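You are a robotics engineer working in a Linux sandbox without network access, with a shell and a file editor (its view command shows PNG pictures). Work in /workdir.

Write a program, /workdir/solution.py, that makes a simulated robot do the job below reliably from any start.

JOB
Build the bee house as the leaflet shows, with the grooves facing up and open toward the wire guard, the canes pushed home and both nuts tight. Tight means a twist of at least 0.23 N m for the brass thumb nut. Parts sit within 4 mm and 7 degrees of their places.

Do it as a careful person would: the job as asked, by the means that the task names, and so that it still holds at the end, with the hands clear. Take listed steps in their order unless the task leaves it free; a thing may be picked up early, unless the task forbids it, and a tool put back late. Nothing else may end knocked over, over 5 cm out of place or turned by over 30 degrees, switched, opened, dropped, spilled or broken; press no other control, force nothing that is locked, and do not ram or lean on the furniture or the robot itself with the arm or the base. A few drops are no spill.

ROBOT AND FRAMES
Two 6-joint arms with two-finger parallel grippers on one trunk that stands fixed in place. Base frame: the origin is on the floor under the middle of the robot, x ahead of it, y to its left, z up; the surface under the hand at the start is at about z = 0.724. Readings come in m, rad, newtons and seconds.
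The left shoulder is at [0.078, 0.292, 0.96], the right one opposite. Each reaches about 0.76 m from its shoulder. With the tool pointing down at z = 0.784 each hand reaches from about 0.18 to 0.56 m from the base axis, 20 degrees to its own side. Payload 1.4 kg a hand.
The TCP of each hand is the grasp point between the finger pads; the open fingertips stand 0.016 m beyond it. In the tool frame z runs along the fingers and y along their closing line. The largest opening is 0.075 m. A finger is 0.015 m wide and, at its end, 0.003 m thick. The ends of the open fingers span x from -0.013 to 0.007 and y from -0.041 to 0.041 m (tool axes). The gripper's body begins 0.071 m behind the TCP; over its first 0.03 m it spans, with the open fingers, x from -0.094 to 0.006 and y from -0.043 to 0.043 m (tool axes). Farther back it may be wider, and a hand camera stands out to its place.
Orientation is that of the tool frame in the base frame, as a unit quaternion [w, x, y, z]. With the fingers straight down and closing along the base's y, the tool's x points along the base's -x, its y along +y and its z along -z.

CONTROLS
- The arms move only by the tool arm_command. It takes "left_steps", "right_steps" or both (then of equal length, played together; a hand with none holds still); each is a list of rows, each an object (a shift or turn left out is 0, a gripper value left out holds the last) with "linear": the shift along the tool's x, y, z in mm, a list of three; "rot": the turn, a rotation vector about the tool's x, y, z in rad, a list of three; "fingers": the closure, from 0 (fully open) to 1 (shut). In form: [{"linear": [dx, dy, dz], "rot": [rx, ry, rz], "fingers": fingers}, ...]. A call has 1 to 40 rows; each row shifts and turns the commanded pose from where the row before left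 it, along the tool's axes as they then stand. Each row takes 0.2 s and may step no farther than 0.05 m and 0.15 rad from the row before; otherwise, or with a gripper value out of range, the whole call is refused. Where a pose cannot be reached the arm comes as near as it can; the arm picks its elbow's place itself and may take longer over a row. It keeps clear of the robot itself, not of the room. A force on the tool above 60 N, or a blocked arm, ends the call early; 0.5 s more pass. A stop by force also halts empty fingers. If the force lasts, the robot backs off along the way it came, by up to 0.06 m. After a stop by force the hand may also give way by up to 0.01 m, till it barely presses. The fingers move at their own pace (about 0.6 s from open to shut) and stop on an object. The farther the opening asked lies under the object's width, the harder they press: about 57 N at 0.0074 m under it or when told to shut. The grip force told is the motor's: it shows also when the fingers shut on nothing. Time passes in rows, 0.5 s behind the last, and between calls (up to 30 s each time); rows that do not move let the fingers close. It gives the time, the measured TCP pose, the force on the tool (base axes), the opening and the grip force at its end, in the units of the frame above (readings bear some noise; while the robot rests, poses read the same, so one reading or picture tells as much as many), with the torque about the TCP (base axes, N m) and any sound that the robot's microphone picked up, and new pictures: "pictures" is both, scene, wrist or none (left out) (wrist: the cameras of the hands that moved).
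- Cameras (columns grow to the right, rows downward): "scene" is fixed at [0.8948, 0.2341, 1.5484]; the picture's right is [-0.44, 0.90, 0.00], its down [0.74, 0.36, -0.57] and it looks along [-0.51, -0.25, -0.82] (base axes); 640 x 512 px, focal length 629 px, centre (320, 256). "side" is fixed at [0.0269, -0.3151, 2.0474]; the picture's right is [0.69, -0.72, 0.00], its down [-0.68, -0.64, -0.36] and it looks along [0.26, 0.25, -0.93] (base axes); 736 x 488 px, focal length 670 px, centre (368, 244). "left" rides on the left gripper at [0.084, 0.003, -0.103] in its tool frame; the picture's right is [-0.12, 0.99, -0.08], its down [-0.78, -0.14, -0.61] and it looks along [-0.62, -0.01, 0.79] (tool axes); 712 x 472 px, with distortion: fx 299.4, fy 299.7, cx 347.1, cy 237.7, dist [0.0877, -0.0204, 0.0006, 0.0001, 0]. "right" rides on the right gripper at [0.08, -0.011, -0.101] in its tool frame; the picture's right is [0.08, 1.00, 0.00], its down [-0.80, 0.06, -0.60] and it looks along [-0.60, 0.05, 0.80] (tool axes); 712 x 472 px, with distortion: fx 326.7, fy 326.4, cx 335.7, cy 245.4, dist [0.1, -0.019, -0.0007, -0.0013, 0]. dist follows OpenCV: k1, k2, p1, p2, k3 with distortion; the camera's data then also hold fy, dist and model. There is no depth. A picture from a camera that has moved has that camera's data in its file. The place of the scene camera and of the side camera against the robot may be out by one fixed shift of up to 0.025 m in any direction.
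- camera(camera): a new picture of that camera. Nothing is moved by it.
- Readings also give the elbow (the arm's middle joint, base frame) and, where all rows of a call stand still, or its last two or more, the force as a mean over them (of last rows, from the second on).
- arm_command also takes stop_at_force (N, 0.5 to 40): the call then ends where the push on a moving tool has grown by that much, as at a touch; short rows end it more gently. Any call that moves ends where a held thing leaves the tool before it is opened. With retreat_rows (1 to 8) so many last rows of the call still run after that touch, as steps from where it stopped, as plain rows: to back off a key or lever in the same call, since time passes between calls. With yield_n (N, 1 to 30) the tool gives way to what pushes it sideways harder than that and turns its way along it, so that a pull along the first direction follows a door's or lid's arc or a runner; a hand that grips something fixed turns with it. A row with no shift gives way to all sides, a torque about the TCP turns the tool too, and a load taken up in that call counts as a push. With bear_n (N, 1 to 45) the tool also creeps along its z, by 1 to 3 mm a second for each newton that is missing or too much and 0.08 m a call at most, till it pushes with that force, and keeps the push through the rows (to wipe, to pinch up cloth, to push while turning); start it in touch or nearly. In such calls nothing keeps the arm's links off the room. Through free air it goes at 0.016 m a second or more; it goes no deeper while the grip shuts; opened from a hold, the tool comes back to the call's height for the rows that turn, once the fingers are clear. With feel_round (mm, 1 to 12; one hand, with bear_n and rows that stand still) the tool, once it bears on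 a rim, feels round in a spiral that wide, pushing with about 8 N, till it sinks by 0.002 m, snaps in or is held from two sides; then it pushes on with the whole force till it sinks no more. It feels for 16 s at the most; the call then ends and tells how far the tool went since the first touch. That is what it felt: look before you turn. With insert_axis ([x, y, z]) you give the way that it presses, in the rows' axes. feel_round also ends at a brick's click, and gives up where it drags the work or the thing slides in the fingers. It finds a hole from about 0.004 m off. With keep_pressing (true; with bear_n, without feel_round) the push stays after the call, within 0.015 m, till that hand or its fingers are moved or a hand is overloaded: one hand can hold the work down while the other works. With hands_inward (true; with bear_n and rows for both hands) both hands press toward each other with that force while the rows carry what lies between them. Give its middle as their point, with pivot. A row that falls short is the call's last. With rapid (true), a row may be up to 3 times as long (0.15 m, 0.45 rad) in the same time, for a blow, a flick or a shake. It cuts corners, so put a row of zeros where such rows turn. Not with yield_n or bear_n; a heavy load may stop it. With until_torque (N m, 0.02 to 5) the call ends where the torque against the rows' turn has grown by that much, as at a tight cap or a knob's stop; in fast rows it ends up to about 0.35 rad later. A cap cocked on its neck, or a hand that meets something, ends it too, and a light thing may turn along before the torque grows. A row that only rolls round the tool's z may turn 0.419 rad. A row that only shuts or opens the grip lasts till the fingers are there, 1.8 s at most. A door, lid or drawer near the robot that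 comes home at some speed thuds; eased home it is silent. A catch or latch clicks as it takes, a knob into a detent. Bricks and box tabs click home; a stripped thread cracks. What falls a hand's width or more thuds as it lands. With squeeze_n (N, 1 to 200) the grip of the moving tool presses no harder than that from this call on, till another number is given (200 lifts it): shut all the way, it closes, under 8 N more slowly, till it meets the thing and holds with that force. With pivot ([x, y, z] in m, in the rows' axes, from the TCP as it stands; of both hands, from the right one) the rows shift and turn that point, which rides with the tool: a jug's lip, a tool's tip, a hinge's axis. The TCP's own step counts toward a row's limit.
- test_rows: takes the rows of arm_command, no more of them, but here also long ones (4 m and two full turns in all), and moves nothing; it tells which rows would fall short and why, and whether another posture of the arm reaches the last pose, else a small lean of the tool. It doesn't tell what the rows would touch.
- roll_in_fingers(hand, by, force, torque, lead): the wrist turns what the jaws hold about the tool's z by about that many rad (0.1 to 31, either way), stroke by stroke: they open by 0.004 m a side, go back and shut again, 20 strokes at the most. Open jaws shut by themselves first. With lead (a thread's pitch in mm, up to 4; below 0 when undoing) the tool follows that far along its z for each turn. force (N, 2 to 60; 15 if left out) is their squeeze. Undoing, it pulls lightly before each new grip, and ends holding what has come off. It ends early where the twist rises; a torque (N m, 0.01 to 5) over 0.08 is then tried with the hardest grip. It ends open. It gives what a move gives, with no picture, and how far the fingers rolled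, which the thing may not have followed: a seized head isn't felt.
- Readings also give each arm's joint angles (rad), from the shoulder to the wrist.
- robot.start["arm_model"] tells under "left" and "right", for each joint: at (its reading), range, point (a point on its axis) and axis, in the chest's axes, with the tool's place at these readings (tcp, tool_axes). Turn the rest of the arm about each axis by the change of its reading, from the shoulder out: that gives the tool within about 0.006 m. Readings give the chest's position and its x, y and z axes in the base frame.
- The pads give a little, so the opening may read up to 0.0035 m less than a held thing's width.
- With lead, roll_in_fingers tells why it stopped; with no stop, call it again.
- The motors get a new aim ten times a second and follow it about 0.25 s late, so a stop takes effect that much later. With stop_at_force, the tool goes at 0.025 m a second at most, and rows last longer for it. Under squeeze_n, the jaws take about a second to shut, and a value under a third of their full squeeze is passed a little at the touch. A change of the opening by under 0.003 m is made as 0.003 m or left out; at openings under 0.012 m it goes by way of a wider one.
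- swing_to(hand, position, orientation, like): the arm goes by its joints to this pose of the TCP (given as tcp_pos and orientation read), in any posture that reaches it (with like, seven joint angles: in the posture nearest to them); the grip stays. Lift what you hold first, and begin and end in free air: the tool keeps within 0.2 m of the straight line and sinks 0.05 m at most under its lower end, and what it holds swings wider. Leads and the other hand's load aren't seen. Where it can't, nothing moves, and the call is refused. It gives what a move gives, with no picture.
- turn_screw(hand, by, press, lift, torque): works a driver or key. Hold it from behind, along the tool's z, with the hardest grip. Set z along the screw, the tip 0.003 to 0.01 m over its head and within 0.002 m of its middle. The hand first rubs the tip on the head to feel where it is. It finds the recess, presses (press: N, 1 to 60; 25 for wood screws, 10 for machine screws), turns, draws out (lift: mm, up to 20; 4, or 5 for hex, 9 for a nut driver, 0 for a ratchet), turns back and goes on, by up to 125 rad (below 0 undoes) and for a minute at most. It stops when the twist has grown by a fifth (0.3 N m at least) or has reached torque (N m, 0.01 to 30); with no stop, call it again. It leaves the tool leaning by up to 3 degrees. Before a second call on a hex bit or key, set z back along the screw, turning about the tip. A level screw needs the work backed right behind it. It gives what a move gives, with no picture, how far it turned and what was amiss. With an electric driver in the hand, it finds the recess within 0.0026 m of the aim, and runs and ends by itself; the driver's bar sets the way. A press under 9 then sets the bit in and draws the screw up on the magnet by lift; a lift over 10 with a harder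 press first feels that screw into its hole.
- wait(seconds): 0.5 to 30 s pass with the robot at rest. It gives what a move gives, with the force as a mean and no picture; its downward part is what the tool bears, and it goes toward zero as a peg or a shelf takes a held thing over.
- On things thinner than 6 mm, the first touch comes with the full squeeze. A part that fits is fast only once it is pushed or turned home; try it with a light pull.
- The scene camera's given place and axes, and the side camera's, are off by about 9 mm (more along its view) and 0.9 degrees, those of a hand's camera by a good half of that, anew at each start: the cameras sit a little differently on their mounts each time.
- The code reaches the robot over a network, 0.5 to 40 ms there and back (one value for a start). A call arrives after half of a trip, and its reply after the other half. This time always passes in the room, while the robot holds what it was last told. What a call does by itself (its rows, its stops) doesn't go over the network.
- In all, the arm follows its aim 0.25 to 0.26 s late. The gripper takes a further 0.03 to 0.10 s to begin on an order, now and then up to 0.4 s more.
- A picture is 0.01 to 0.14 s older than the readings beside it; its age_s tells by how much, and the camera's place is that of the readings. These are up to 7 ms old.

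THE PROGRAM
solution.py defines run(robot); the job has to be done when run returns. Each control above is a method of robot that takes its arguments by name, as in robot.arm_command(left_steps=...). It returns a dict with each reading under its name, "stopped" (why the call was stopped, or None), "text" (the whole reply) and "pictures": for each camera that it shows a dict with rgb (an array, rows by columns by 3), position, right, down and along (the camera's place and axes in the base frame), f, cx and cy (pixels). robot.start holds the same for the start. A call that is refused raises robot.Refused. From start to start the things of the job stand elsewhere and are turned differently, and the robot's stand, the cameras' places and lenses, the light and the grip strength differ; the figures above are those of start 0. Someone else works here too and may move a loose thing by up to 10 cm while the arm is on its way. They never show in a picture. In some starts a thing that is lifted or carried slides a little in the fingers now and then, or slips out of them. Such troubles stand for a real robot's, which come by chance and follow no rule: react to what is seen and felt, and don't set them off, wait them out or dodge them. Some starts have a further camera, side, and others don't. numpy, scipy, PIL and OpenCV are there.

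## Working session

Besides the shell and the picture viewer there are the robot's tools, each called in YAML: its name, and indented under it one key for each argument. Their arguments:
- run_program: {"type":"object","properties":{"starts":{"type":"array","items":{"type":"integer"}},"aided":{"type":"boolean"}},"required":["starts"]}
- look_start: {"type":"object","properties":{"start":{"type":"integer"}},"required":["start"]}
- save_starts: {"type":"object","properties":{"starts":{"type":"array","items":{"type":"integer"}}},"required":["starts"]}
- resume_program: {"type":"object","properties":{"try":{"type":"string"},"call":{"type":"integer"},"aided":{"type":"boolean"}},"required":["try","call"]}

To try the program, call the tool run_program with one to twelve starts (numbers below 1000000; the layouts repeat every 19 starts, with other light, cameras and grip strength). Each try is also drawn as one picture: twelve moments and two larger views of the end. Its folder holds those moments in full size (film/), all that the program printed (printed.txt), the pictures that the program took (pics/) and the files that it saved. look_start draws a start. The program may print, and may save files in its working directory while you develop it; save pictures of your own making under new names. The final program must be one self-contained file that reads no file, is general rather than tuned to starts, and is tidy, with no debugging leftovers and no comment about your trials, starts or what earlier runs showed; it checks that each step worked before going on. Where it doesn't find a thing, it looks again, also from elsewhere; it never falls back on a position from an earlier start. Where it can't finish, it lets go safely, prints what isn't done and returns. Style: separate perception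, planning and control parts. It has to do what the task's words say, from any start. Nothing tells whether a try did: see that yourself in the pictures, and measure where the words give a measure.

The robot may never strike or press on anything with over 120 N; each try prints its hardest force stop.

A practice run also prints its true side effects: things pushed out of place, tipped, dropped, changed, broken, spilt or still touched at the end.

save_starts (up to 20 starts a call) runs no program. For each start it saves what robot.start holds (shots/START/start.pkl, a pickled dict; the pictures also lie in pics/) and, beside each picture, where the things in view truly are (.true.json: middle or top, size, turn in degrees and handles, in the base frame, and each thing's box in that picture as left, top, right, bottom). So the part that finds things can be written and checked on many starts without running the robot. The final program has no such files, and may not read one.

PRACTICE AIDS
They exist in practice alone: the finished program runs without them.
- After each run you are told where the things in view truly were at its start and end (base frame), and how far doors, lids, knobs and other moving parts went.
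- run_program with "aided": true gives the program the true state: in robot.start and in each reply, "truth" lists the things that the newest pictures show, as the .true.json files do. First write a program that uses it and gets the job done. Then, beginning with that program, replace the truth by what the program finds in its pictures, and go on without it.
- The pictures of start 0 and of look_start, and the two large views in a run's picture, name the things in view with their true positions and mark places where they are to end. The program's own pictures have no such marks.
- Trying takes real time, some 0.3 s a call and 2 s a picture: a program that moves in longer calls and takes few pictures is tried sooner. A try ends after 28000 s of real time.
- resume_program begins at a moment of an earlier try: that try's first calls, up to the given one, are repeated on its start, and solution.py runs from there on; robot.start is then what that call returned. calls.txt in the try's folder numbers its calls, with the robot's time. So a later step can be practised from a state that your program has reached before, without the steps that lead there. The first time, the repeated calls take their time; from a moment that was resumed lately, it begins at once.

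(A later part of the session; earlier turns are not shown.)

```bash
cd /workdir && cat src/50_planning.py
```

```text
# =============================================================================
# Planning: the leaflet's steps, grasps and free paths
# =============================================================================

OPEN = 75.0


class Setback(Exception):
    """A step did not work out; it may be tried again."""


@dataclass(eq=False)
class Goal:
    """A part's seat in the floor's frame and the way out of it.

    Along that way lie the gates, where the part has to find a hole or a rod, the distance from
    which it is clear of the house, and the slack within which it may be let go.
    """

    shape: Shape
    seat: np.ndarray
    way_out: np.ndarray
    gates: tuple
    clear: float
    slack: float

    def at(self, distance):
        return shift(*np.multiply.outer(self.way_out, distance)) @ self.seat


def leaflet_steps():
    """The steps of the leaflet; the goals within one step may be reached in any order."""
    def layer(shape, y, level):
        height = DECK + 16 * level
        return Goal(shape, pose(0, y, height), Z, (ROD_TOP - height, DOWEL_TOP - height), ROD_TOP - height + 16, 18)

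    def cane(y):
        return Goal(CANE, pose(BORE_DEPTH - 100, y, STACK_TOP - BORE_Z), -X, (BORE_DEPTH,), BORE_DEPTH + 16, 62)

    def wall(shape, x, y, yaw):
        return Goal(shape, pose(x, y, DECK - SLOT_DEPTH, yaw), Z, (SLOT_DEPTH,), 104, 7)

    def on_rods(shape, x, y, height, slack):
        return Goal(shape, pose(x, y, height), Z, (ROD_TOP - height,), ROD_TOP - height + 16, slack)

    return [*([layer(PALE_TRAY, ROD_Y, level), layer(DARK_TRAY, -ROD_Y, level)] for level in range(3)),
            [layer(BLOCK, y, 3) for y in (ROD_Y, -ROD_Y)],
            [cane(y + offset) for y in (-ROD_Y, ROD_Y) for offset in (-BORE_Y, BORE_Y)],
            [wall(SHORT_WALL, 0, y, 0) for y in (0, SIDE_SLOT, -SIDE_SLOT)],
            [wall(LONG_WALL, BACK_SLOT, 0, 90), wall(GUARD, FRONT_SLOT, 0, 90)],
            [on_rods(ROOF, 0, 0, WALL_TOP, 4)],
            [on_rods(NUT, ROD_X, y, WALL_TOP + 12, 0) for y in (ROD_Y, -ROD_Y)]]


def entry(goal, gate, forward, attempt):
    """Poses, one for each row, that take a part through a gate; `forward` points from the wrist to the part.

    The part sways from side to side, and it starts short of its place, because it slides away from
    the wrist when it is held up. A wall goes corner first, slides to the slot's end and is levelled.
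    """
    search = 0.8 * max(attempt - 1, 0) ** 0.6 * np.array([np.cos(2.4 * attempt), np.sin(2.4 * attempt)])
    count = np.arange(39 if goal.shape in (CANE, *WALLS) else 27 if attempt else 5)
    sway = np.sin(count * np.pi / 2)

    def phases(*values):
        return np.interp(count / count[-1], (0, 0.53, 0.68, 0.92, 1), values)

    if goal.shape is CANE:
        return (shift(0, phases(1, 1, 0.7, 0.2, 0) * (search[0] + 2.5 * sway), phases(1, 0.7, 0.2, 0, 0) * (search[1] + 2.5))
                @ goal.at(gate - phases(-3, 6, 9, 13, 14)))
    if goal.shape in WALLS:
        end = np.sign(forward[0]) * goal.shape.bounds[1, 0]
        corner = pose(end + np.sign(end) * phases(-12, -12, 7, 5, 0), phases(1, 1, 0.3, 0.5, 0) * (search[0] + 5 * sway),
                      tilt=phases(1, 1, 1, 0, 0) * -380 / end)
        return goal.at(gate - phases(-3, 8, 7, 7, 7)) @ corner @ shift(-end)
    aside = min(attempt, 1) * phases(1, 1, 1, 0.5, 0)[:, None] * (
        np.outer(search[1] + phases(-3, 0, 1, 2, 2), forward) + np.outer(search[0] + 3.5 * sway, np.cross(Z, forward)))
    return goal.at(gate - phases(-2, 3, 4.5, 7, 8)) @ pose(*aside.T, yaw=min(attempt, 1) * np.sin(count * np.pi * 9 / 26))


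class Grasps:
    """Tool poses in a part's frame, each with a cost; the part's width there, and how wide to open for it."""

    def __init__(self, width, opening, places, yaws=(0, 180), tilts=(-30, -15, 0, 10, 20, 30, 40, 50)):
        self.width, self.opening = width, opening
        rows = [(*place, yaw, tilt) for place in places for yaw in yaws for tilt in tilts]
        x, y, lowest, cost, yaw, self.tilts = np.array(rows, float).T
        turn = pose(yaw=yaw, tilt=self.tilts) @ DOWN
        pad = rotate(turn, [0, 0, 9])
        tip = rotate(turn, [[-8, 0, 16], [5.5, 0, 16]])[..., 2].min(-1)
        self.tools = shift(x - pad[:, 0], y - pad[:, 1], lowest - tip) @ turn
        self.costs = cost + (np.abs(self.tilts - 10) / 35) ** 3


def places_along(xs, lowest, unbalance):
    return [(x, 0, lowest, (x / unbalance) ** 2) for x in sorted({side * x for x in xs for side in (-1, 1)})]


GRASPS = {
    PALE_TRAY: Grasps(45, 58, places_along((0, 18, 36), 3.5, 25)),
    DARK_TRAY: Grasps(45, 58, places_along((0, 18, 36), 3.5, 25)),
    BLOCK: Grasps(45, 58, places_along((0, 18, 36), 6, 25)),
    CANE: Grasps(12, 26, [(x, 0, -5.5, 3 * (abs(x) < 20)) for x in (-42, -10, 10, 42)]),
    SHORT_WALL: Grasps(8, 22, places_along((0, 18, 36), 78, 22)),
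    LONG_WALL: Grasps(8, 22, places_along((0, 20, 40), 81, 22)),
    GUARD: Grasps(8, 22, places_along((0, 20, 40), 78, 22)),
    ROOF: Grasps(17.2, 36, [(x - 5, 0, 14.5, (x / 18) ** 2) for x in (-30, -15, 0, 15, 30)]),
    NUT: Grasps(23.6, 40, [(0, 0, 11, 0)], yaws=range(0, 360, 30)),
    FLOOR: Grasps(45, 53, [(x, y, z, z / 12 - 5) for x in (-36, 36) for y in (-ROD_Y, ROD_Y) for z in (60, 76)]),
}


def alike_turns(shape):
    """The turns about its z that leave a shape as it was."""
    return pose(yaw=np.arange(0, 360, 360 / shape.symmetry if shape.symmetry else 30))


def placed(frames, solids):
    return transform(frames, solids.reshape(-1, 3)).reshape(frames.shape[:-2] + solids.shape)


def gaps(moving, fixed, most=16.0):
    """For each set of moving solids its least distance from the fixed ones, by separating axes."""
    result = np.full(len(moving), most)
    fixed_low, fixed_high = fixed.min(1) - most, fixed.max(1) + most
    normals, sides = face_planes(fixed)[..., :3], fixed[:, [1, 2, 4]] - fixed[:, :1]
    for start in range(0, len(moving), 300):
        some = moving[start:start + 300]
        near = ((some.min(2)[:, :, None] < fixed_high) & (some.max(2)[:, :, None] > fixed_low)).all(-1)
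        number, solid, other = np.nonzero(near)
        own = some[number, solid]
        ridges = own[:, [1, 3, 5, 7, 2, 4]] - own[:, [0, 2, 4, 6, 0, 0]]
        crossed = np.cross(ridges[:, :, None], sides[other, None]).reshape(-1, 18, 3)
        axes = np.concatenate([face_planes(own)[..., :3], normals[other], unit(crossed + 1e-4 * Z)], 1)
        mine, theirs = own @ axes.mT, fixed[other] @ axes.mT
        apart = np.maximum(mine.min(1) - theirs.max(1), theirs.min(1) - mine.max(1)).max(1)
        np.minimum.at(result, start + number, apart)
    return result


def arm_solids(arm, joints, tools, width, load=NO_SOLIDS):
    """The solids of an arm from its elbow on, with a load that is given in the tool frame."""
    links = arm.links(joints)
    return np.concatenate([placed(tools, np.concatenate([gripper_solids(width), WRIST_SOLIDS, load]))]
                          + [placed(links[link], solid[None]) for link, solid in LINK_SOLIDS.items()], -3)


def blinded(arm, tools):
    """At which tool poses the chest hides the fingers' surroundings from the hand's camera."""
    eye, spot = (transform(tools, point) - CHEST_SOLID[7] for point in (arm.mount()[:3, 3], 30 * X + 16 * Z))
    return (eye[..., 0] < 0) & (np.abs(eye[..., 1] + CHEST_SOLID[7, 1]) < CHEST_SOLID[7, 1]) & (np.cross(eye, spot)[..., 1] < 0)


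def risks(arm, tools, width, obstacles, load=NO_SOLIDS):
    """For each tool pose a cost that rises near joint limits and obstacles, and is infinite beyond them."""
    flat = tools.reshape(-1, 4, 4)
    result = np.full(len(flat), np.inf)
    near = np.flatnonzero((arm.margin(arm.nominal_joints(flat)) > -0.08) & ~blinded(arm, flat))
    joints = arm.joints(flat[near])
    margin = arm.margin(joints)
    near, joints, margin = near[margin > 0], joints[margin > 0], margin[margin > 0]
    gap = gaps(arm_solids(arm, joints, flat[near], width, load), obstacles)
    result[near] = np.where(gap > 0.5, 6 * np.exp(-margin / 0.1) + 12 * np.exp(-np.abs(gap) / 2.2), np.inf)
    return result.reshape(tools.shape[:-2])


class Planner:
    """Chooses hands, grasps, resting places, viewpoints and paths from what is known of the room."""

    REGRASP = 7.0
    WORK_PLACE = np.array([418.0, -25.0, 0.0])
    WORK_SPREAD = np.array([[14.0, 0, 0], [0, 60, 6], [0, 0, 7]])

    def __init__(self, room, hands):
        self.room, self.hands = room, hands
        self.chance = np.random.default_rng(0)
        self.ground = ConvexHull(solids_of(room.parts, *room.all(STAND)).reshape(-1, 3)[:, :2]).equations
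        self.homes = {hand: self.home(hand) for hand in hands}

    def home(self, hand):
        """A pose at which a hand is clear of the room and out of the other hand's way."""
        x, y, z, tilt = np.array(list(itertools.product((170, 230, 290), (200, 270, 340), (990, 1060), (-30, -15, 0)))).T
        tools = pose(x, -hand.arm.sign * y, z, tilt=tilt) @ DOWN
        gap = gaps(arm_solids(hand.arm, hand.arm.joints(tools), tools, OPEN), self.obstacles(), 40.0)
        return tools[np.argmin(risks(hand.arm, tools, OPEN, self.obstacles()) + (x - y) / 60 - gap / 5)]

    def obstacles(self, *left_out):
        table = corners((100, -900, 600), (1200, 900, self.room.table - 5))
        return np.concatenate([solids_of(self.room.parts, *left_out), self.room.clutter, [table, CHEST_SOLID]])

    def inland(self, points):
        """How far points lie within the ground on which the parts were found, which is surely table."""
        return -(points[..., :2] @ self.ground[:, :2].T + self.ground[:, 2]).max(-1)

    def taking(self, hand, part, frames, tools):
        """The risk of each grasp for the part lying at each of these poses."""
        grips = frames[..., None, :, :] @ tools
        opening, obstacles = GRASPS[part.shape].opening, self.obstacles(part)
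        result = risks(hand.arm, grips, opening, obstacles)
        free = np.isfinite(result)
        result[free] = np.maximum(result[free], risks(hand.arm, shift(z=40) @ grips[free], opening, obstacles))
        return result

    def fitting(self, hand, part, goal, tools):
        """The risk of each grasp for fitting the part, for each of its alike turns."""
        floor, = self.room.all(FLOOR)
        distances = np.array([goal.clear, (goal.clear + goal.slack) / 2, goal.slack, goal.slack / 2, 0])
        frames = floor.pose @ goal.at(distances)[:, None] @ alike_turns(goal.shape)
        width = GRASPS[goal.shape].width + (0 if goal.shape in WALLS else 7)
        risk = risks(hand.arm, frames[:, :, None] @ tools, width, self.obstacles(part))
        result = np.maximum(risk[:2].max(0), (risk[0] + risk[2]) * 0.7) + np.minimum(risk[3:], 3).mean(0) * 0.4
        return np.where((goal.shape is NUT) & (tools[:, 2, 2] > -0.992), np.inf, result)

    def free_spots(self, part, count=90):
        """Some poses at which a part can rest on the table, well apart from the others."""
        x, y, yaw = self.chance.uniform((200, -420, 0), (560, 420, 360), (4000, 3)).T
        frames = pose(x, y, self.room.table - part.shape.bounds[0, 2], yaw)
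        solids = placed(frames, part.shape.solids[:1])
        free = (self.inland(solids).min((1, 2)) > -12) & (self.inland(frames[:, :3, 3]) > 20) & (part.shape not in WALLS)
        free[free] = gaps(solids[free], self.obstacles(part)[:-2]) > 11
        order = np.argsort(np.abs(y[free]) * self.chance.random(free.sum()) ** 2)
        return frames[free][order[:count]]

    def stopovers(self, part, goal):
        """Resting places for a change of grasp, the cost of each grasp there, and the cost from there to the goal."""
        grasps, spots = GRASPS[part.shape], self.free_spots(part)
        there = np.stack([self.taking(hand, part, spots, grasps.tools) for hand in self.hands], 1)
        final = np.array([self.fitting(hand, part, goal, grasps.tools).min(0) for hand in self.hands])
        onward = (there + final + grasps.costs).min((1, 2)) + self.REGRASP
        by_another = (there + onward[:, None, None]).min(0, initial=np.inf)
        return spots, there, np.minimum(onward, (there + by_another + grasps.costs).min((1, 2)) + self.REGRASP)

    def choose(self, goals):
        """The cheapest next move toward one of the goals: (cost, goal, part, hand, grasp)."""
        options = []
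        for goal in goals:
            grasps = GRASPS[goal.shape]
            for part in self.room.loose(goal.shape):
                first = np.array([self.taking(hand, part, part.pose, grasps.tools) for hand in self.hands])
                final = np.array([self.fitting(hand, part, goal, grasps.tools).min(0) for hand in self.hands])
                options.append([first + grasps.costs + final, first + grasps.costs, goal, part])
        for option in sorted(options, key=lambda option: option[1].min()):
            direct, first, goal, part = option
            if min(other[0].min() for other in options) > first.min() + self.REGRASP + 3:
                _, there, onward = self.stopovers(part, goal)
                option[0] = np.minimum(direct, first + (there + onward[:, None, None]).min(0, initial=np.inf))
        costs, _, goal, part = min(options, key=lambda option: option[0].min())
        side, number = np.unravel_index(costs.argmin(), costs.shape)
        return costs.min(), goal, part, self.hands[side], GRASPS[part.shape].tools[number]

    def stopover(self, hand, goal):
        """Where a hand should put its part down for a new grasp; None if it can go straight to the goal."""
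        part, grasp = hand.held, inverse(hand.held.local)[None]
        direct = self.fitting(hand, part, goal, grasp).min()
        if direct < self.REGRASP:
            return None
        spots, _, onward = self.stopovers(part, goal)
        costs = self.taking(hand, part, spots, grasp)[:, 0] + np.minimum(onward, 100)
        if costs.min(initial=np.inf) < direct:
            return spots[costs.argmin()]
        if direct == np.inf:
            raise Setback(f"the {part.shape.name} can neither be fitted nor put down")
        return None

    def release_distance(self, hand, goal):
        """How near to its seat a hand can bring its part and still open."""
        floor, = self.room.all(FLOOR)
        distances = np.arange(goal.slack + 1.0)
        tools = floor.pose @ goal.at(distances) @ inverse(hand.held.local)
        solids = arm_solids(hand.arm, hand.arm.joints(tools), tools, GRASPS[goal.shape].width + 7)
        return distances[gaps(solids, self.obstacles(hand.held)) > 2].min(initial=goal.slack)

    def slide(self, part):
        """How to slide a flat part to where it is easier to take: (cost, hand, pose of the shut fingers, shift)."""
        grasps, obstacles = GRASPS[part.shape], self.obstacles(part)
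        moves = self.chance.uniform((-140, -120), (80, 120), (200, 2))
        ways = shift(*np.linspace(0, moves, 8).T) @ part.pose
        gap = gaps(placed(ways.reshape(-1, 4, 4), part.shape.solids), obstacles[:-2]).reshape(ways.shape[:2])
        free = (gap.min(1) > min(gap[0, 0] - 1, 6)) & (self.inland(ways[:, -1, :3, 3]) > 35)
        moves, ends = shift(*moves[free][:60].T), ways[free][:60, -1]
        there = np.min([self.taking(hand, part, ends, grasps.tools) + grasps.costs for hand in self.hands], (0, 2))
        yaw, tilt = np.array(list(itertools.product(range(0, 360, 20), (0, 15, 30, 45)))).T
        tools = pose(*part.middle[:2], part.solids[..., 2].max() + tilt / 15, yaw, tilt) @ DOWN @ shift(z=-16)
        costs = np.array([risks(hand.arm, shift(z=np.array([[0], [30]])) @ tools, 0, obstacles).max(0) + tilt / 30
                          + risks(hand.arm, moves[:, None] @ tools, 0, obstacles) for hand in self.hands])
        costs += (there + norm(moves[:, :3, 3]) / 60)[:, None]
        if costs.min(initial=np.inf) == np.inf:
            return np.inf, None, None, None
        side, move, number = np.unravel_index(costs.argmin(), costs.shape)
        return costs.min(), self.hands[side], inverse(part.pose) @ tools[number], moves[move]

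    def push(self, part, goal):
        """A hand that can push a part home, and the pose of its shut fingers in the part's frame."""
        low, high = part.shape.bounds
        if part.shape is CANE:
            lean, yaw, tilt = np.array(list(itertools.product((15, 25), (-90, 90), (0, 20, 40)))).T
            tools, costs = pose(low[0] - 1, 0, -4, tilt=lean) @ pose(yaw=yaw, tilt=tilt), lean / 10
        else:
            x, yaw, tilt = np.array(list(itertools.product((0, -38, 38), range(0, 360, 30), (0, 15, 30)))).T
            tools, costs = pose(x, 0, high[2] + tilt / 15, yaw, tilt), np.abs(x) / 15 + tilt / 20
        tools = tools @ DOWN @ shift(z=-16)
        frames = self.room.all(FLOOR)[0].pose @ goal.at(np.array([0, goal.slack + 10]))[:, None]
        risk = np.array([risks(hand.arm, frames @ tools, 0, self.obstacles(part)).max(0) for hand in self.hands])
        side, number = np.unravel_index((risk + costs).argmin(), risk.shape)
        if risk[side, number] == np.inf:
            raise Setback(f"the {part.shape.name} cannot be pushed home")
        return self.hands[side], tools[number]

    def floor_path(self):
        """Poses along which the floor can slide past the other things to near the work place."""
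        floor, = self.room.all(FLOOR)
        start = coordinates(floor.pose)[[0, 1, 3]]
        misses = self.chance.normal(size=(500, 3)) * self.chance.random((500, 1)) * 1.5
        ends = self.WORK_PLACE + misses @ self.WORK_SPREAD
        vias = start + self.chance.uniform((-220, -70, -25), (0, 70, 25), (500, 3)) * self.chance.random((500, 1)) ** 0.3
        turned = np.where(self.chance.random((500, 1)) < 0.5, vias, np.c_[vias[:, :2], ends[:, 2]])
        legs = [np.linspace(a, b, 12, axis=1) for a, b in itertools.pairwise([start + 0 * vias, vias, turned, ends])]
        ways = np.concatenate(legs, 1)
        frames = pose(ways[..., 0], ways[..., 1], floor.pose[2, 3], ways[..., 2])
        others = self.obstacles(*(part for part in self.room.parts if floor in (part, part.parent)))[:-2]
        outline = corners(FLOOR.bounds[0], (*FLOOR.bounds[1, :2], DECK))[None]
        gap = gaps(placed(frames.reshape(-1, 4, 4), outline), others).reshape(ways.shape[:2])
        costs = (np.exp(-gap / 4).mean(1) * 10 + np.maximum(55 - self.inland(ways).min(1), 0) / 3
                 + norm(misses) ** 2 + norm(np.diff(ways, axis=1)).sum(1) / 80)
        best = frames[costs.argmin()]
        trace("floor path", costs.min(), ways[costs.argmin(), [0, 11, 23, 35]], gap[costs.argmin()].min())
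        return best

    def stroke(self, frames):
        """The hand and the grasp that can take the floor farthest along some poses, and how many of them."""
        floor, = self.room.all(FLOOR)
        grasps = GRASPS[FLOOR]
        risk = np.array([risks(hand.arm, floor.pose @ grasps.tools, grasps.opening, self.obstacles())
                         for hand in self.hands])
        others = self.obstacles(*(part for part in self.room.parts if floor in (part, part.parent)))
        along = np.array([risks(hand.arm, frames[:, None] @ grasps.tools, grasps.opening, others) for hand in self.hands])
        costs = np.maximum.accumulate(along, 1) + (risk + grasps.costs)[:, None] - 0.6 * np.arange(len(frames))[:, None]
        side, last, number = np.unravel_index(costs.argmin(), costs.shape)
        if not np.isfinite(costs.min()):
            raise Setback("the house is out of reach")
        return self.hands[side], grasps.tools[number], last + 1

    def route(self, hand, tool, width):
        """Joint angles along a free way to a tool pose: up, across and down; None if there is none."""
        arm, other = hand.arm, self.other(hand)
        obstacles = np.concatenate([self.obstacles(hand.held), other.solids])
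        width, load = max(width, hand.width), hand.load

        def room_along(joints):
            if not (arm.margin(joints) > -0.06).all():
                return -np.inf
            return gaps(arm_solids(arm, joints, arm.tool(joints), width, load), obstacles)

        def exits(end):
            inward = unit((arm.base + (240, 60 * arm.sign, 0) - end[:3, 3]) * [1, 1, 0])
            for rise, back in itertools.product((0, 35, 70, 115, 170), (0, 50, 120)):
                lifted = shift(z=min(rise, 35)) @ end
                way = np.concatenate([straight(end, lifted), straight(lifted, shift(*back * inward + rise * Z) @ end, 20)])
                joints = arm.joints(way)
                gap = np.atleast_1d(room_along(joints))
                if gap[-1] > 10 and gap.min() >= min(gap[0] - 1.5, 8):
                    yield joints

        def length(joints):
            return np.abs(np.diff(joints, axis=0) * [2, 2, 2, 1, 1, 0.7]).max(1).sum()

        ways = []
        for first, last in itertools.product(exits(arm.tool(hand.joints)), exits(tool)):
            between = np.linspace(first[-1], last[-1], int(length(np.array([first[-1], last[-1]])) / 0.07) + 2)
            ways.append((between, np.concatenate([first, between, last[::-1]])))
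        for between, way in sorted(ways, key=lambda pair: length(pair[1])):
            gap = np.atleast_1d(room_along(between))
            if gap.min() >= min(15, gap[0] - 0.5, gap[-1] - 0.5) > 0:
                return way
        return None

    def other(self, hand):
        return self.hands[1 - self.hands.index(hand)]

    def viewpoints(self, hand, point, parts):
        """Tool poses from which a hand's camera sees these parts round a point well, the best first."""
        other, camera = self.other(hand), hand.arm.mount()
        yaw, tilt, reach = np.array(list(itertools.product(range(-140, 141, 20), (-30, -15, 0, 15, 30, 45),
                                                           (170, 230, 300, 400))), float).T
        turn = pose(yaw=yaw, tilt=tilt) @ DOWN
        tools = shift(*point) @ turn @ shift(*-transform(camera, np.outer(reach, unit(Z - 0.3 * Y))).T)
        obstacles = np.concatenate([self.obstacles(hand.held), other.solids])
        joints = hand.arm.joints(tools)
        free = (hand.arm.margin(joints) > 0.12) & (tools[:, 2, 3] > self.room.table + 70)
        free[free] = gaps(arm_solids(hand.arm, joints[free], tools[free], OPEN, hand.load), obstacles, 30.0) >= 30
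        view = copy.copy(hand.view)
        view.other_arm = face_planes(other.solids)
        hiders = [face_planes(solids_of(self.room.parts, part)) for part in parts]

        def worth(tool):
            view.pose = tool @ camera
            return np.prod([view_worth(part, view, planes) + 1 for part, planes in zip(parts, hiders)])

        return sorted(tools[free], key=worth, reverse=True)
```

```bash
cd /workdir && cat src/30_perception.py src/40_room.py
```

```text
# =============================================================================
# Perception: pictures, edge fitting and searching
# =============================================================================

def camera_pose(picture):
    axes = np.column_stack([picture["right"], picture["down"], picture["along"]])
    return rigid(Rotation.from_matrix(axes).as_matrix(), 1000 * np.asarray(picture["position"]))


def sample(image, pixels):
    pixels = pixels.astype(np.float32)
    flat = pixels.reshape(len(pixels), -1, 2)
    return cv2.remap(image, flat, None, cv2.INTER_LINEAR).reshape(pixels.shape[:-1] + image.shape[2:])


def blocked(planes, eye, points, margin):
    """Which points lie behind one of the solids with these face planes, grown by the margin."""
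    if not len(points):
        return np.zeros(0, bool)
    hull = np.r_[[eye], corners(points.min(0), points.max(0))]
    planes = planes[(planes[..., :3] @ hull.T + planes[..., 3:] < margin).any(2).all(1)]
    start = (planes[..., :3] @ eye + planes[..., 3] - margin)[..., None]
    end = planes[..., :3] @ points.T + planes[..., 3:] - margin
    with np.errstate(divide="ignore", invalid="ignore"):
        crossing = start / (start - end)
    enter = np.where(start > 0, np.where(end < 0, crossing, 2.0), 0.0).max(1)
    leave = np.where((start <= 0) & (end > 0), crossing, 1.0).min(1)
    return (enter < leave).any(0)


def edge_field(colours):
    """Edge direction (as a doubled angle) and brightness slope, both levelling off at strong edges, and hue."""
    scale = 1 / (cv2.blur(colours[..., 0], (3, 3)) + 40)[..., None]
    dx, dy = (cv2.Sobel(colours, -1, *order, scale=0.125) * scale for order in ((0, 1), (1, 0)))
    xx, xy, yy = (np.einsum("ijk,ijk->ij", a, b) for a, b in ((dx, dx), (dx, dy), (dy, dy)))
    energy = xx + yy + 0.045 ** 2
    return np.dstack([(xx - yy) / energy, 2 * xy / energy, dx[..., 0] / energy ** 0.5, dy[..., 0] / energy ** 0.5,
                      colours[..., 1:] * scale])


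class View(Placed):
    """A picture of a wrist camera, with the pose of the camera and the gripper in front of it."""

    def __init__(self, picture, arm, joints, width, other_arm=NO_SOLIDS):
        super().__init__(arm.tool(joints) @ arm.mount())
        self.rgb, self.arm, self.joints = np.asarray(picture["rgb"], np.uint8), arm, joints
        self.gripper, self.other_arm = face_planes(gripper_solids(width)), face_planes(other_arm)
        self.chest = face_planes(CHEST_SOLID[None])
        self.focal = picture["f"]
        self.matrix = np.array([[self.focal, 0, picture["cx"]], [0, picture.get("fy", self.focal), picture["cy"]],
                                [0, 0, 1.0]])
        self.distortion = np.array(picture.get("dist", np.zeros(5)), float)
        self.bracket = inverse(arm.nominal_tool(joints)) @ camera_pose(picture)

    @property
    def eye(self):
        return self.pose[:3, 3]

    @property
    def robot(self):
        """The face planes of those parts of the robot that may be in the picture."""
        return np.concatenate([self.gripper @ self.arm.mount() @ inverse(self.pose), self.other_arm, self.chest])

    def project(self, points):
        """Pixels of points; those that the camera cannot see land outside the picture."""
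        local = transform(inverse(self.pose), points)
        depth = np.maximum(local[..., 2], 1.0)
        x, y = local[..., 0] / depth, local[..., 1] / depth
        k1, k2, p1, p2, k3 = self.distortion
        square = x * x + y * y
        bounded = np.minimum(square, 2.5)
        radial = 1 + bounded * (k1 + bounded * (k2 + bounded * k3))
        bent = np.stack([x * radial + 2 * p1 * x * y + p2 * (square + 2 * x * x),
                         y * radial + 2 * p2 * x * y + p1 * (square + 2 * y * y)], -1)
        pixels = bent * np.diag(self.matrix)[:2] + self.matrix[:2, 2]
        return np.where(((local[..., 2] > 20) & (square < 2.5))[..., None], pixels, -100.0)

    def inside(self, pixels, border=3):
        return ((pixels > border) & (pixels < np.array(self.rgb.shape[1::-1]) - 1 - border)).all(-1)

    def shows(self, points, hiders):
        hidden = blocked(np.concatenate([self.robot, hiders]), self.eye, points, 0.7)
        return self.inside(self.project(points)) & ~hidden

    def rays(self, pixels):
        """Directions of pixels in the camera's frame, with a depth of one."""
        flat = cv2.undistortPointsIter(np.reshape(pixels, (-1, 1, 2)).astype(float), self.matrix, self.distortion,
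                                       None, None, (cv2.TERM_CRITERIA_COUNT, 12, 0))
        return np.column_stack([flat[:, 0], np.ones(len(flat))])

    @cached_property
    def colours(self):
        """Brightness and two colour differences, lightly smoothed."""
        mix = np.float32([[0.3, 0.5, 0.2], [0.9, -0.9, 0], [0.45, 0.45, -0.9]])
        return cv2.GaussianBlur(self.rgb.astype(np.float32) @ mix.T, (0, 0), 0.6)

    @cached_property
    def field(self):
        return cv2.GaussianBlur(edge_field(self.colours)[..., :4], (0, 0), 1.2)

    @cached_property
    def clear(self):
        """Mask of the pixels that the gripper leaves free."""
        mask = np.ones(self.rgb.shape[:2], np.uint8)
        rows, columns = np.mgrid[:mask.shape[0]:4, :mask.shape[1]:4]
        far = transform(self.pose, 1000 * self.rays(np.stack([columns, rows], -1)))
        free = ~blocked(self.robot, self.eye, far, 2.0)
        return cv2.resize(free.reshape(rows.shape).astype(np.uint8), mask.shape[::-1], interpolation=cv2.INTER_NEAREST)


def visible_edges(part, view, hiders):
    """The edge samples of a part that a view shows, moved into the base frame."""
    edges = part.shape.edges.copy()
    edges["point"] = transform(part.pose, edges["point"])
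    for name in ("tangent", "face", "other", "dark"):
        edges[name] = rotate(part.pose, edges[name])
    sight = unit(view.eye - edges["point"])
    edges["point"] += edges["radius"][:, None] * unit(np.cross(edges["tangent"], sight))
    facing = np.maximum(dot(edges["face"], sight), dot(edges["other"], sight))
    shown = (facing > np.where(edges["dark"].any(1), 0.17, 0.02)) | (edges["radius"] != 0)
    shown &= (np.abs(dot(edges["tangent"], sight)) < 0.985) & view.inside(view.project(edges["point"]))
    edges = edges[shown]
    for planes, margin in ((part.planes, -0.2), (view.robot, 0.7), (hiders, 0.7)):
        edges = edges[~blocked(planes, view.eye, edges["point"], margin)]
    return edges


def match_edges(edges, view, reach):
    """For each edge sample the picture's best edge within reach (px): its pixel, offset, trust and share."""
    pixels = view.project(edges["point"])
    along = (view.project(edges["point"] + 0.1 * edges["tangent"]) - pixels) * 10
    share = edges["weight"] * np.minimum(1.0, norm(along) * edges["length"] / 3)
    along = unit(along)
    across = along[:, ::-1] * [1, -1]
    polarity = np.sign(dot(view.project(edges["point"] + 0.1 * edges["dark"]) - pixels, across))
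    offsets = np.arange(-reach - 1.5, reach + 1.6, 0.5)
    grid = pixels[:, None, None] + offsets[:, None, None] * across[:, None, None] \
        + np.array([-1.0, 0, 1])[:, None] * along[:, None, None]
    patch = sample(view.colours, grid)
    profile = patch.mean(2)
    slope = (profile[:, 3:] - profile[:, :-3]) / 1.5
    drift = norm(patch[:, :, 2] - patch[:, :, 0]) / 2
    strength = norm(slope) * (slope[..., 0] * polarity[:, None] <= 0)
    offsets = (offsets[3:] + offsets[:-3])[1:-1] / 2
    before, peak, after = strength[:, :-2], strength[:, 1:-1], strength[:, 2:]
    contrast = np.maximum(peak - drift[:, 2:-3], 0) / (profile[:, 2:-3, 0] + 40)
    trust = (peak >= before) * (peak > after) * contrast ** 2 / (contrast ** 2 + 0.025 ** 2)
    best = np.arange(len(edges)), np.argmax(trust * contrast ** 0.3 * np.exp(-(offsets / reach) ** 2), 1)
    bend = np.minimum(before[best] - 2 * peak[best] + after[best], -1e-6)
    offset = offsets[best[1]] + np.clip(0.25 * (before[best] - after[best]) / bend, -0.25, 0.25)
    return pixels + offset[:, None] * across, offset, trust[best], share


def seek(item, parts, views, others, spreads):
    """Moves a part or a view to where the parts' edges agree best with the pictures, by a narrowing random search."""
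    chance, scale = np.random.default_rng(0), np.r_[spreads[:3], np.radians(spreads[3:])]
    samples = []
    for view in views:
        edges = np.concatenate([visible_edges(part, view, face_planes(solids_of(others, part))) for part in parts])
        share = np.cumsum(edges["weight"] * edges["length"] / norm(edges["point"] - view.eye) ** 2)
        if len(edges) > 5:
            samples.append((view, edges[np.searchsorted(share, (np.arange(160) + 0.5) / 160 * share[-1])]))
    best = np.zeros((1, 6))
    for count, width in ((900, 1.0), (25, 0.25), (15, 0.1)):
        steps = np.r_[best, (best + width * chance.normal(size=(count, *best.shape)) * (scale > 0)).reshape(-1, 6)]
        moves = item.pose @ twist(steps * scale * (-1 if item in views else 1)) @ inverse(item.pose)
        score = -0.004 * dot(steps, steps)
        for view, edges in samples:
            start = view.project(edges["point"])
            u, v = unit(view.project(edges["point"] + 0.1 * edges["tangent"]) - start).T
            dark = np.sign(dot(view.project(edges["point"] + 0.1 * edges["dark"]) - start, np.c_[-v, u]))
            plain = 1 - 0.6 * np.abs(dark)
            pattern = np.c_[plain * (u * u - v * v), -2 * plain * u * v, -0.8 * dark * u, 0.8 * dark * v]
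            score += dot(sample(view.field, view.project(transform(moves, edges["point"]))), pattern).mean(1)
        best = steps[np.argsort(-score)[:16]]
    item.local = item.local @ twist(best[0] * scale)


class Fit:
    """Moves parts, and cameras too, until the parts' edges lie on the edges in the pictures.

    `spreads` tells for each part or view that may move how far off it may be (mm and degrees, in
    its own frame); `others` are the parts that may hide them.
    """

    def __init__(self, parts, views, others, spreads, reaches=(4, 3, 2, 1, 0.5, 0.5)):
        self.parts, self.views, self.others = parts, views, others
        self.free = list(spreads)
        self.priors = [item.local for item in self.free]
        self.stiffness = np.concatenate([np.r_[s[:3], np.radians(s[3:])] for s in spreads.values()]) ** -2.0
        for reach in reaches:
            self.improve(reach)

    def block(self, item):
        index = self.free.index(item)
        return slice(6 * index, 6 * index + 6)

    def improve(self, reach):
        table = [np.zeros((0, len(self.stiffness) + 3))]
        self.seen = dict.fromkeys(self.parts, 0.0)
        self.found = dict.fromkeys(self.parts, 0.0)
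        for part in self.parts:
            hiders = face_planes(solids_of(self.others, part))
            for view in self.views:
                edges = visible_edges(part, view, hiders)
                if not len(edges):
                    continue
                sight = edges["point"] - view.eye
                span = np.clip(np.ceil(2 * reach * view.focal / np.median(norm(sight))) / 2, 1.5, 16)
                pixels, offset, trust, share = match_edges(edges, view, span)
                normal = unit(np.cross(rotate(view.pose, view.rays(pixels)), edges["tangent"]))
                normal *= (view.focal / dot(sight, view.pose[:3, 2]))[:, None]
                row = np.zeros((len(edges), len(self.stiffness)))
                for item, sign in ((part, 1), (part.parent, 1), (view, -1)):
                    if item in self.free:
                        back = inverse(item.pose)
                        local, lever = rotate(back, normal), transform(back, edges["point"])
                        row[:, self.block(item)] += sign * np.c_[local, np.cross(lever, local)]
                table.append(np.column_stack([row, dot(normal, sight), trust * share, np.full(len(row), span)]))
                self.seen[part] += share.sum()
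                self.found[part] += np.sum(share * trust * np.exp(-(offset / 1.2) ** 4))
        table = np.concatenate(table)
        rows, (errors, weights, spans) = table[:, :-3], table[:, -3:].T
        moved = np.concatenate([untwist(inverse(prior) @ item.local) for prior, item in zip(self.priors, self.free)])
        step = np.zeros(len(moved))
        for scale in np.outer([1.0, 0.6, 0.4, 0.35], spans):
            weighted = rows.T * (weights / (1 + ((errors + rows @ step) / scale) ** 2) ** 2 / np.maximum(scale, 0.8) ** 2)
            self.covariance = np.linalg.inv(weighted @ rows + np.diag(self.stiffness))
            step = -self.covariance @ (weighted @ errors + self.stiffness * moved)
        for item in self.free:
            item.local = item.local @ twist(step[self.block(item)])

    def quality(self, part):
        """The share of the part's visible edges that the pictures confirm."""
        return self.found[part] / (self.seen[part] + 5.0)


class EdgeMap:
    """The edges and colours of some views, drawn onto one level plane; shapes are searched for in it."""

    CELL, RIM = 1.5, 85

    def __init__(self, views, height, low, high):
        self.origin = np.asarray(low, float)
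        self.size = np.ceil((np.asarray(high) - low) / self.CELL).astype(int)
        xs, ys = (np.float32(start + self.CELL * np.arange(-self.RIM, count + self.RIM))
                  for start, count in zip(self.origin, self.size))
        plane = np.array([[0, self.CELL, xs[0]], [self.CELL, 0, ys[0]], [0, 0, height], [0, 0, 1]])
        total = np.zeros((len(xs), len(ys), 6), np.float32)
        weight = np.full(total.shape[:2], 0.1, np.float32)
        for view in views:
            pixels, _ = cv2.initUndistortRectifyMap(view.matrix, view.distortion, np.eye(3),
                                                    np.linalg.inv(inverse(view.pose)[:3] @ plane),
                                                    weight.shape[::-1], cv2.CV_32FC2)
            (x, y, z), (a, b, c) = view.eye.tolist(), view.pose[:3, 2].tolist()
            square = (xs[:, None] - x) ** 2 + (ys - y) ** 2 + float(height - z) ** 2
            depth = a * (xs[:, None] - x) + b * (ys - y) + c * float(height - z)
            usable = (3.5 * depth * np.abs(depth) > square) * sample(view.clear, pixels)
            share = np.clip(float(view.focal * (z - height)) / square, 0, 0.8) ** 2 * cv2.erode(usable, np.ones((5, 5)))
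            total += share[..., None] * edge_field(sample(view.colours, pixels))
            weight += share
        field = total / weight[..., None]
        angles = np.radians(np.arange(24, dtype=np.float32) * 15)
        plain = [field[..., 0] * np.cos(2 * a) + field[..., 1] * np.sin(2 * a) for a in angles[:12]]
        signed = [0.4 * plain[i % 12] - 0.8 * (field[..., 2] * np.cos(a) + field[..., 3] * np.sin(a))
                  for i, a in enumerate(angles)]
        self.layers = [np.round(60 * layer).astype(np.int16) for layer in plain + signed]
        self.hues = field[..., 4:] - cv2.blur(field[..., 4:], (150, 150))

    def search(self, shape):
        """The places (x, y, yaw, score) of a shape whose level lies in this plane, the likeliest first."""
        edges = shape.edges
        edges = edges[(np.abs(edges["point"][:, 2] - shape.level) < 1) & (np.abs(edges["tangent"][:, 2]) < 0.1)]
        share = np.cumsum(edges["weight"] * edges["length"])
        edges = edges[np.searchsorted(share, (np.arange(140) + 0.5) / 140 * share[-1])]
        signed = edges["dark"].any(1)
        across = np.where(signed[:, None], edges["dark"], np.cross(edges["tangent"], Z))
        facing = np.degrees(np.arctan2(across[:, 1], across[:, 0]))
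        points = np.concatenate([edges["point"] + edges["radius"][:, None] * across, 0.92 * edges["point"][::3]])
        tint = np.round(60 * np.clip(8 * self.hues @ np.float32(shape.hue), -1, 1)).astype(np.int16)
        yaws = np.arange(0, 360 / shape.symmetry, 170 / norm(points[:, :2]).max()) if shape.symmetry else [0.0]
        best, best_yaw = np.zeros(self.size, np.int16), np.zeros(self.size, np.float32)
        for yaw in yaws:
            cells = np.round(rotate(pose(yaw=yaw), points)[:, :2] / self.CELL).astype(int) + self.RIM
            sector = np.round((facing + yaw) / 15).astype(int)
            layers = [self.layers[index] for index in np.where(signed, 12 + sector % 24, sector % 12)]
            score = np.zeros(self.size, np.int16)
            for (i, j), layer in itertools.zip_longest(cells, layers, fillvalue=tint):
                score += layer[i:i + self.size[0], j:j + self.size[1]]
            best_yaw[score > best] = yaw
            np.maximum(best, score, out=best)
        peaks = np.argwhere((best == ndimage.maximum_filter(best, 9)) & (best > 1700))
        peaks = peaks[np.argsort(-best[tuple(peaks.T)])]
        return [(*(self.origin + self.CELL * peak), best_yaw[tuple(peak)], best[tuple(peak)] / 8400) for peak in peaks]


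# =============================================================================
# Perception: the things on the table
# =============================================================================

KIT = {FLOOR: 1, LOADED_RACK: 1, STAND: 1, ROOF: 1, PALE_TRAY: 3, BLOCK: 2, DARK_TRAY: 3, CANE: 4, NUT: 2}
PROOF = {PALE_TRAY: 0.6, DARK_TRAY: 0.55, BLOCK: 0.5, CANE: 0.55, STAND: 0.6}
LOOK_ALIKE = {PALE_TRAY: DARK_TRAY, DARK_TRAY: PALE_TRAY}
# How far a thing may be from where it is thought to be (mm and degrees, in its own frame).
IN_HAND, ON_TABLE = (2.5, 1.2, 2, 0.7, 3, 1), (1.5, 1.5, 0.4, 0.2, 0.2, 1)
IN_SLOT, IN_SEAT = (0.7, 0.4, 0.5, 1.5, 0.4, 0.4), (0.5, 0.5, 0.5, 0.7, 0.7, 0.7)
NUDGED, CAMERA_DRIFT = (3, 3, 0, 0, 0, 2), (3, 3, 3, 0.5, 0.5, 0.5)


def view_worth(part, view, hiders):
    """How much of a part a view shows, and how closely."""
    edges = visible_edges(part, view, hiders)
    return np.sum(edges["length"] * edges["weight"] * (200 / norm(edges["point"] - view.eye)) ** 1.5)


def brightness(part, view):
    """How bright a part's middle line is against the whole picture."""
    line = transform(part.pose, np.outer(np.linspace(-0.9, 0.9, 21), X * part.shape.bounds[1, 0]))
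    return np.median(sample(view.colours, view.project(line))[:, 0]) / np.median(view.colours[view.clear > 0, 0])


def bore_evidence(block, view, hiders):
    """How strongly a view tells that a block's bores are in its front end rather than in its back."""
    evidence = 0.0
    for end in (-1, 1):
        grid = [(51 * end, y + dy, BORE_Z + dz) for y in (-BORE_Y, 0, BORE_Y) for dy in (-2, 0, 2) for dz in (0, 2, 4)]
        points = transform(block.pose, grid)
        sight = view.eye - points[13]
        size = 12 * view.focal * end * dot(sight, block.pose[:3, 0]) / dot(sight, sight)
        if size > 4 and view.shows(points, hiders).all():
            left, middle, right = sample(view.colours, view.project(points))[:, 0].reshape(3, -1).mean(1) + 5
            evidence -= end * min(size - 3, 9) * np.clip((0.8 - max(left, right) / middle) / 0.12, -1, 1)
    return evidence


def mesh_evidence(wall, views, hiders):
    """How much fine detail the views show on a wall's faces."""
    details = [np.zeros(1)]
    for view in views:
        side = np.sign(transform(inverse(wall.pose), view.eye)[1])
        points = transform(wall.pose, [(x, 4 * side, z) for x in range(-56, 57, 4) for z in range(30, 77, 3)])
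        shown = view.shows(points, hiders) & (np.abs(unit(view.eye - points) @ wall.pose[:3, 1]) > 0.2)
        details.append(norm(sample(edge_field(view.colours), view.project(points))[shown, :2]))
    return np.concatenate(details).mean()


class Room:
    """The table's height, the parts on it and the obstacles round them."""

    LOW, HIGH = np.array([120.0, -680.0]), np.array([840.0, 560.0])

    def __init__(self, views):
        self.table, self.parts, self.sightings = 720.0, [], {}
        calibration = Calibration(views)
        for shape in (FLOOR, LOADED_RACK, STAND, ROOF, PALE_TRAY, BLOCK, DARK_TRAY):
            self.detect(shape, views, KIT[shape])
            self.table = np.median([part.pose[2, 3] for part in self.parts] or [self.table])
        lying = [part for part in self.parts if part.shape is not STAND]
        if len(lying) >= 3:
            calibration.level([(part.pose[:3, 3], self.sightings[part]) for part in lying])
            self.table = calibration.table
        for part in self.parts:
            x, y, _, yaw = coordinates(part.pose)[:4]
            part.pose = pose(x, y, self.table, yaw)
            Fit([part], self.sightings[part], self.parts, {part: (3, 3, 1, 0.2, 0.2, 2)}, (3, 2, 1, 0.5))
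        for shape in (CANE, NUT):
            self.detect(shape, views, KIT[shape])
        for block in self.all(BLOCK):
            self.orient(block, views)
        for rack in self.all(LOADED_RACK):
            self.unload(rack, views)
        if self.all(CANE):
            middle = np.mean([cane.middle for cane in self.all(CANE)], 0)
            self.parts.append(Part(CANE_RACK, pose(*middle[:2], self.table, coordinates(self.all(CANE)[0].pose)[3])))
        self.clutter = self.columns(calibration.points[np.bincount(calibration.point_of, calibration.misfit < 1) >= 3])

    def all(self, shape):
        return [part for part in self.parts if part.shape is shape]

    def loose(self, shape):
        return [part for part in self.all(shape) if part.parent not in self.all(FLOOR)]

    def hiders(self, part):
        return face_planes(solids_of(self.parts, part))

    def orient(self, block, views):
        """Turns a block's model round if the views so far show its bores at the other end."""
        block.direction_proof += sum(bore_evidence(block, view, self.hiders(block)) for view in views)
        if block.direction_proof < 0:
            block.local, block.direction_proof = block.local @ BLOCK.half_turn, -block.direction_proof

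    def unload(self, rack, views):
        """Splits the loaded rack into the rack and its five walls."""
        rack.shape = WALL_RACK
        walls = [Part(shape, rack.pose @ shift(0, y, RACK_BOTTOM))
                 for y, shape in zip(RACK_SLOTS, itertools.cycle((SHORT_WALL, LONG_WALL)))]
        self.parts += walls
        for wall in walls:
            wall.attach(rack)
        trace("mesh", np.array([mesh_evidence(wall, views, self.hiders(wall)) for wall in walls[1::2]]))
        max(walls[1::2], key=lambda wall: mesh_evidence(wall, views, self.hiders(wall))).shape = GUARD

    def columns(self, points):
        """Solids under the points that stand above the table and belong to no known part."""
        above = (points[:, 2] > self.table + 25) & (points[:, 2] < self.table + 400) & (points[:, 0] > 200)
        points = points[above & ~np.any([part.covers(points, 12) for part in self.parts], 0) & (points[:, 0] < 900)]
        points = points[(norm(points[:, None] - points) < 60).sum(1) >= 3]
        cells = np.round(points[:, :2] / [30, 120])
        groups = [points[(cells == cell).all(1)] for cell in np.unique(cells, axis=0)]
        return np.reshape([corners((*group.min(0)[:2] - (3, 30), self.table), group.max(0) + (40, 30, 10))
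                           for group in groups], (-1, 8, 3))

    def detect(self, shape, views, count, low=LOW, high=HIGH):
        """Searches the views for so many more parts of a shape; they join the room."""
        height = self.table + (CANE_HEIGHT - 2 if shape is CANE else 0)
        known = [part for part in self.parts if part.shape is not CANE_RACK]
        hiders, qualities, tries = face_planes(solids_of(known)), {}, 0
        for x, y, yaw, _ in EdgeMap(views, height + shape.level, low, high).search(shape):
            sure = [part for part, quality in qualities.items() if quality > 0.68]
            if len(sure) == count or tries > 2 * count + 3:
                break
            guess = Part(shape, pose(x, y, height, yaw))
            if not guess.overlaps(known + sure):
                best = sorted(views, key=lambda view: -view_worth(guess, view, hiders))[:5]
                quality, part = self.identify(guess, best)
                tries += 1
                if shape is CANE:
                    quality *= min(1.0, brightness(part, best[0]) / 1.15) ** 2
                if part.shape is shape and quality > PROOF.get(shape, 0.42):
                    qualities[part], self.sightings[part] = quality, best
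        found = []
        for part in sorted(qualities, key=qualities.get, reverse=True):
            if len(found) < count and not part.overlaps(found):
                found.append(part)
        self.parts += found
        trace("detect", shape.name, len(found), np.array(sorted(qualities.values())[::-1]))
        return found

    def identify(self, guess, views):
        """The best fit near a guess, also turned round or of the shape that looks alike, with its quality."""
        shapes = [guess.shape] + ([LOOK_ALIKE[guess.shape]] if guess.shape in LOOK_ALIKE else [])
        turns = [np.eye(4)] + [guess.shape.half_turn] * (guess.shape in (FLOOR, ROOF, PALE_TRAY, DARK_TRAY))
        parts = [Part(shape, guess.pose @ turn) for shape in shapes for turn in turns]
        fits = [Fit([part], views, self.parts, {part: (5, 5, 4, 0.6, 0.6, 3)}, (5, 3, 2, 1, 0.5)) for part in parts]
        return max(((fit.quality(part), part) for fit, part in zip(fits, parts)), key=lambda pair: pair[0])

    def looseness(self, part):
        if part.parent in self.parts:
            return IN_SLOT if part.shape in WALLS else IN_SEAT
        return IN_HAND if part.parent else ON_TABLE

    def observe(self, views, doubts):
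        """Brings fresh views and the parts in them into agreement; some parts may be farther off, by their doubts."""
        held = [part for part in self.parts if part.parent in views]
        resting = [part for part in self.parts if self.looseness(part) is not IN_HAND and part.shape is not CANE_RACK]
        shown = []
        for view in views:
            worth = {part: view_worth(part, view, self.hiders(part)) for part in resting}
            best = [part for part in sorted(worth, key=worth.get, reverse=True)[:7] if worth[part] > 25]
            if best:
                seek(view, best, [view], self.parts, (3.5, 3.5, 3.5, 0, 0, 0))
            shown += best
        doubts = dict.fromkeys(held, IN_HAND) | doubts
        for part, spreads in doubts.items():
            seek(part, [part] + [child for child in shown if child.parent is part], views, self.parts, spreads)
        parts = list(dict.fromkeys([*doubts, *shown]))
        parents = [part.parent for part in parts if part.parent in self.parts]
        spreads = {part: np.maximum(self.looseness(part), np.divide(doubts.get(part, 0), 2)) for part in parts + parents}
        fit = Fit(parts, views, self.parts, spreads | dict.fromkeys(views, CAMERA_DRIFT), (2.5, 1.5, 1, 0.5, 0.5))
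        for block in self.loose(BLOCK):
            if block in parts and fit.quality(block) > 0.6:
                self.orient(block, views)
        return fit
```

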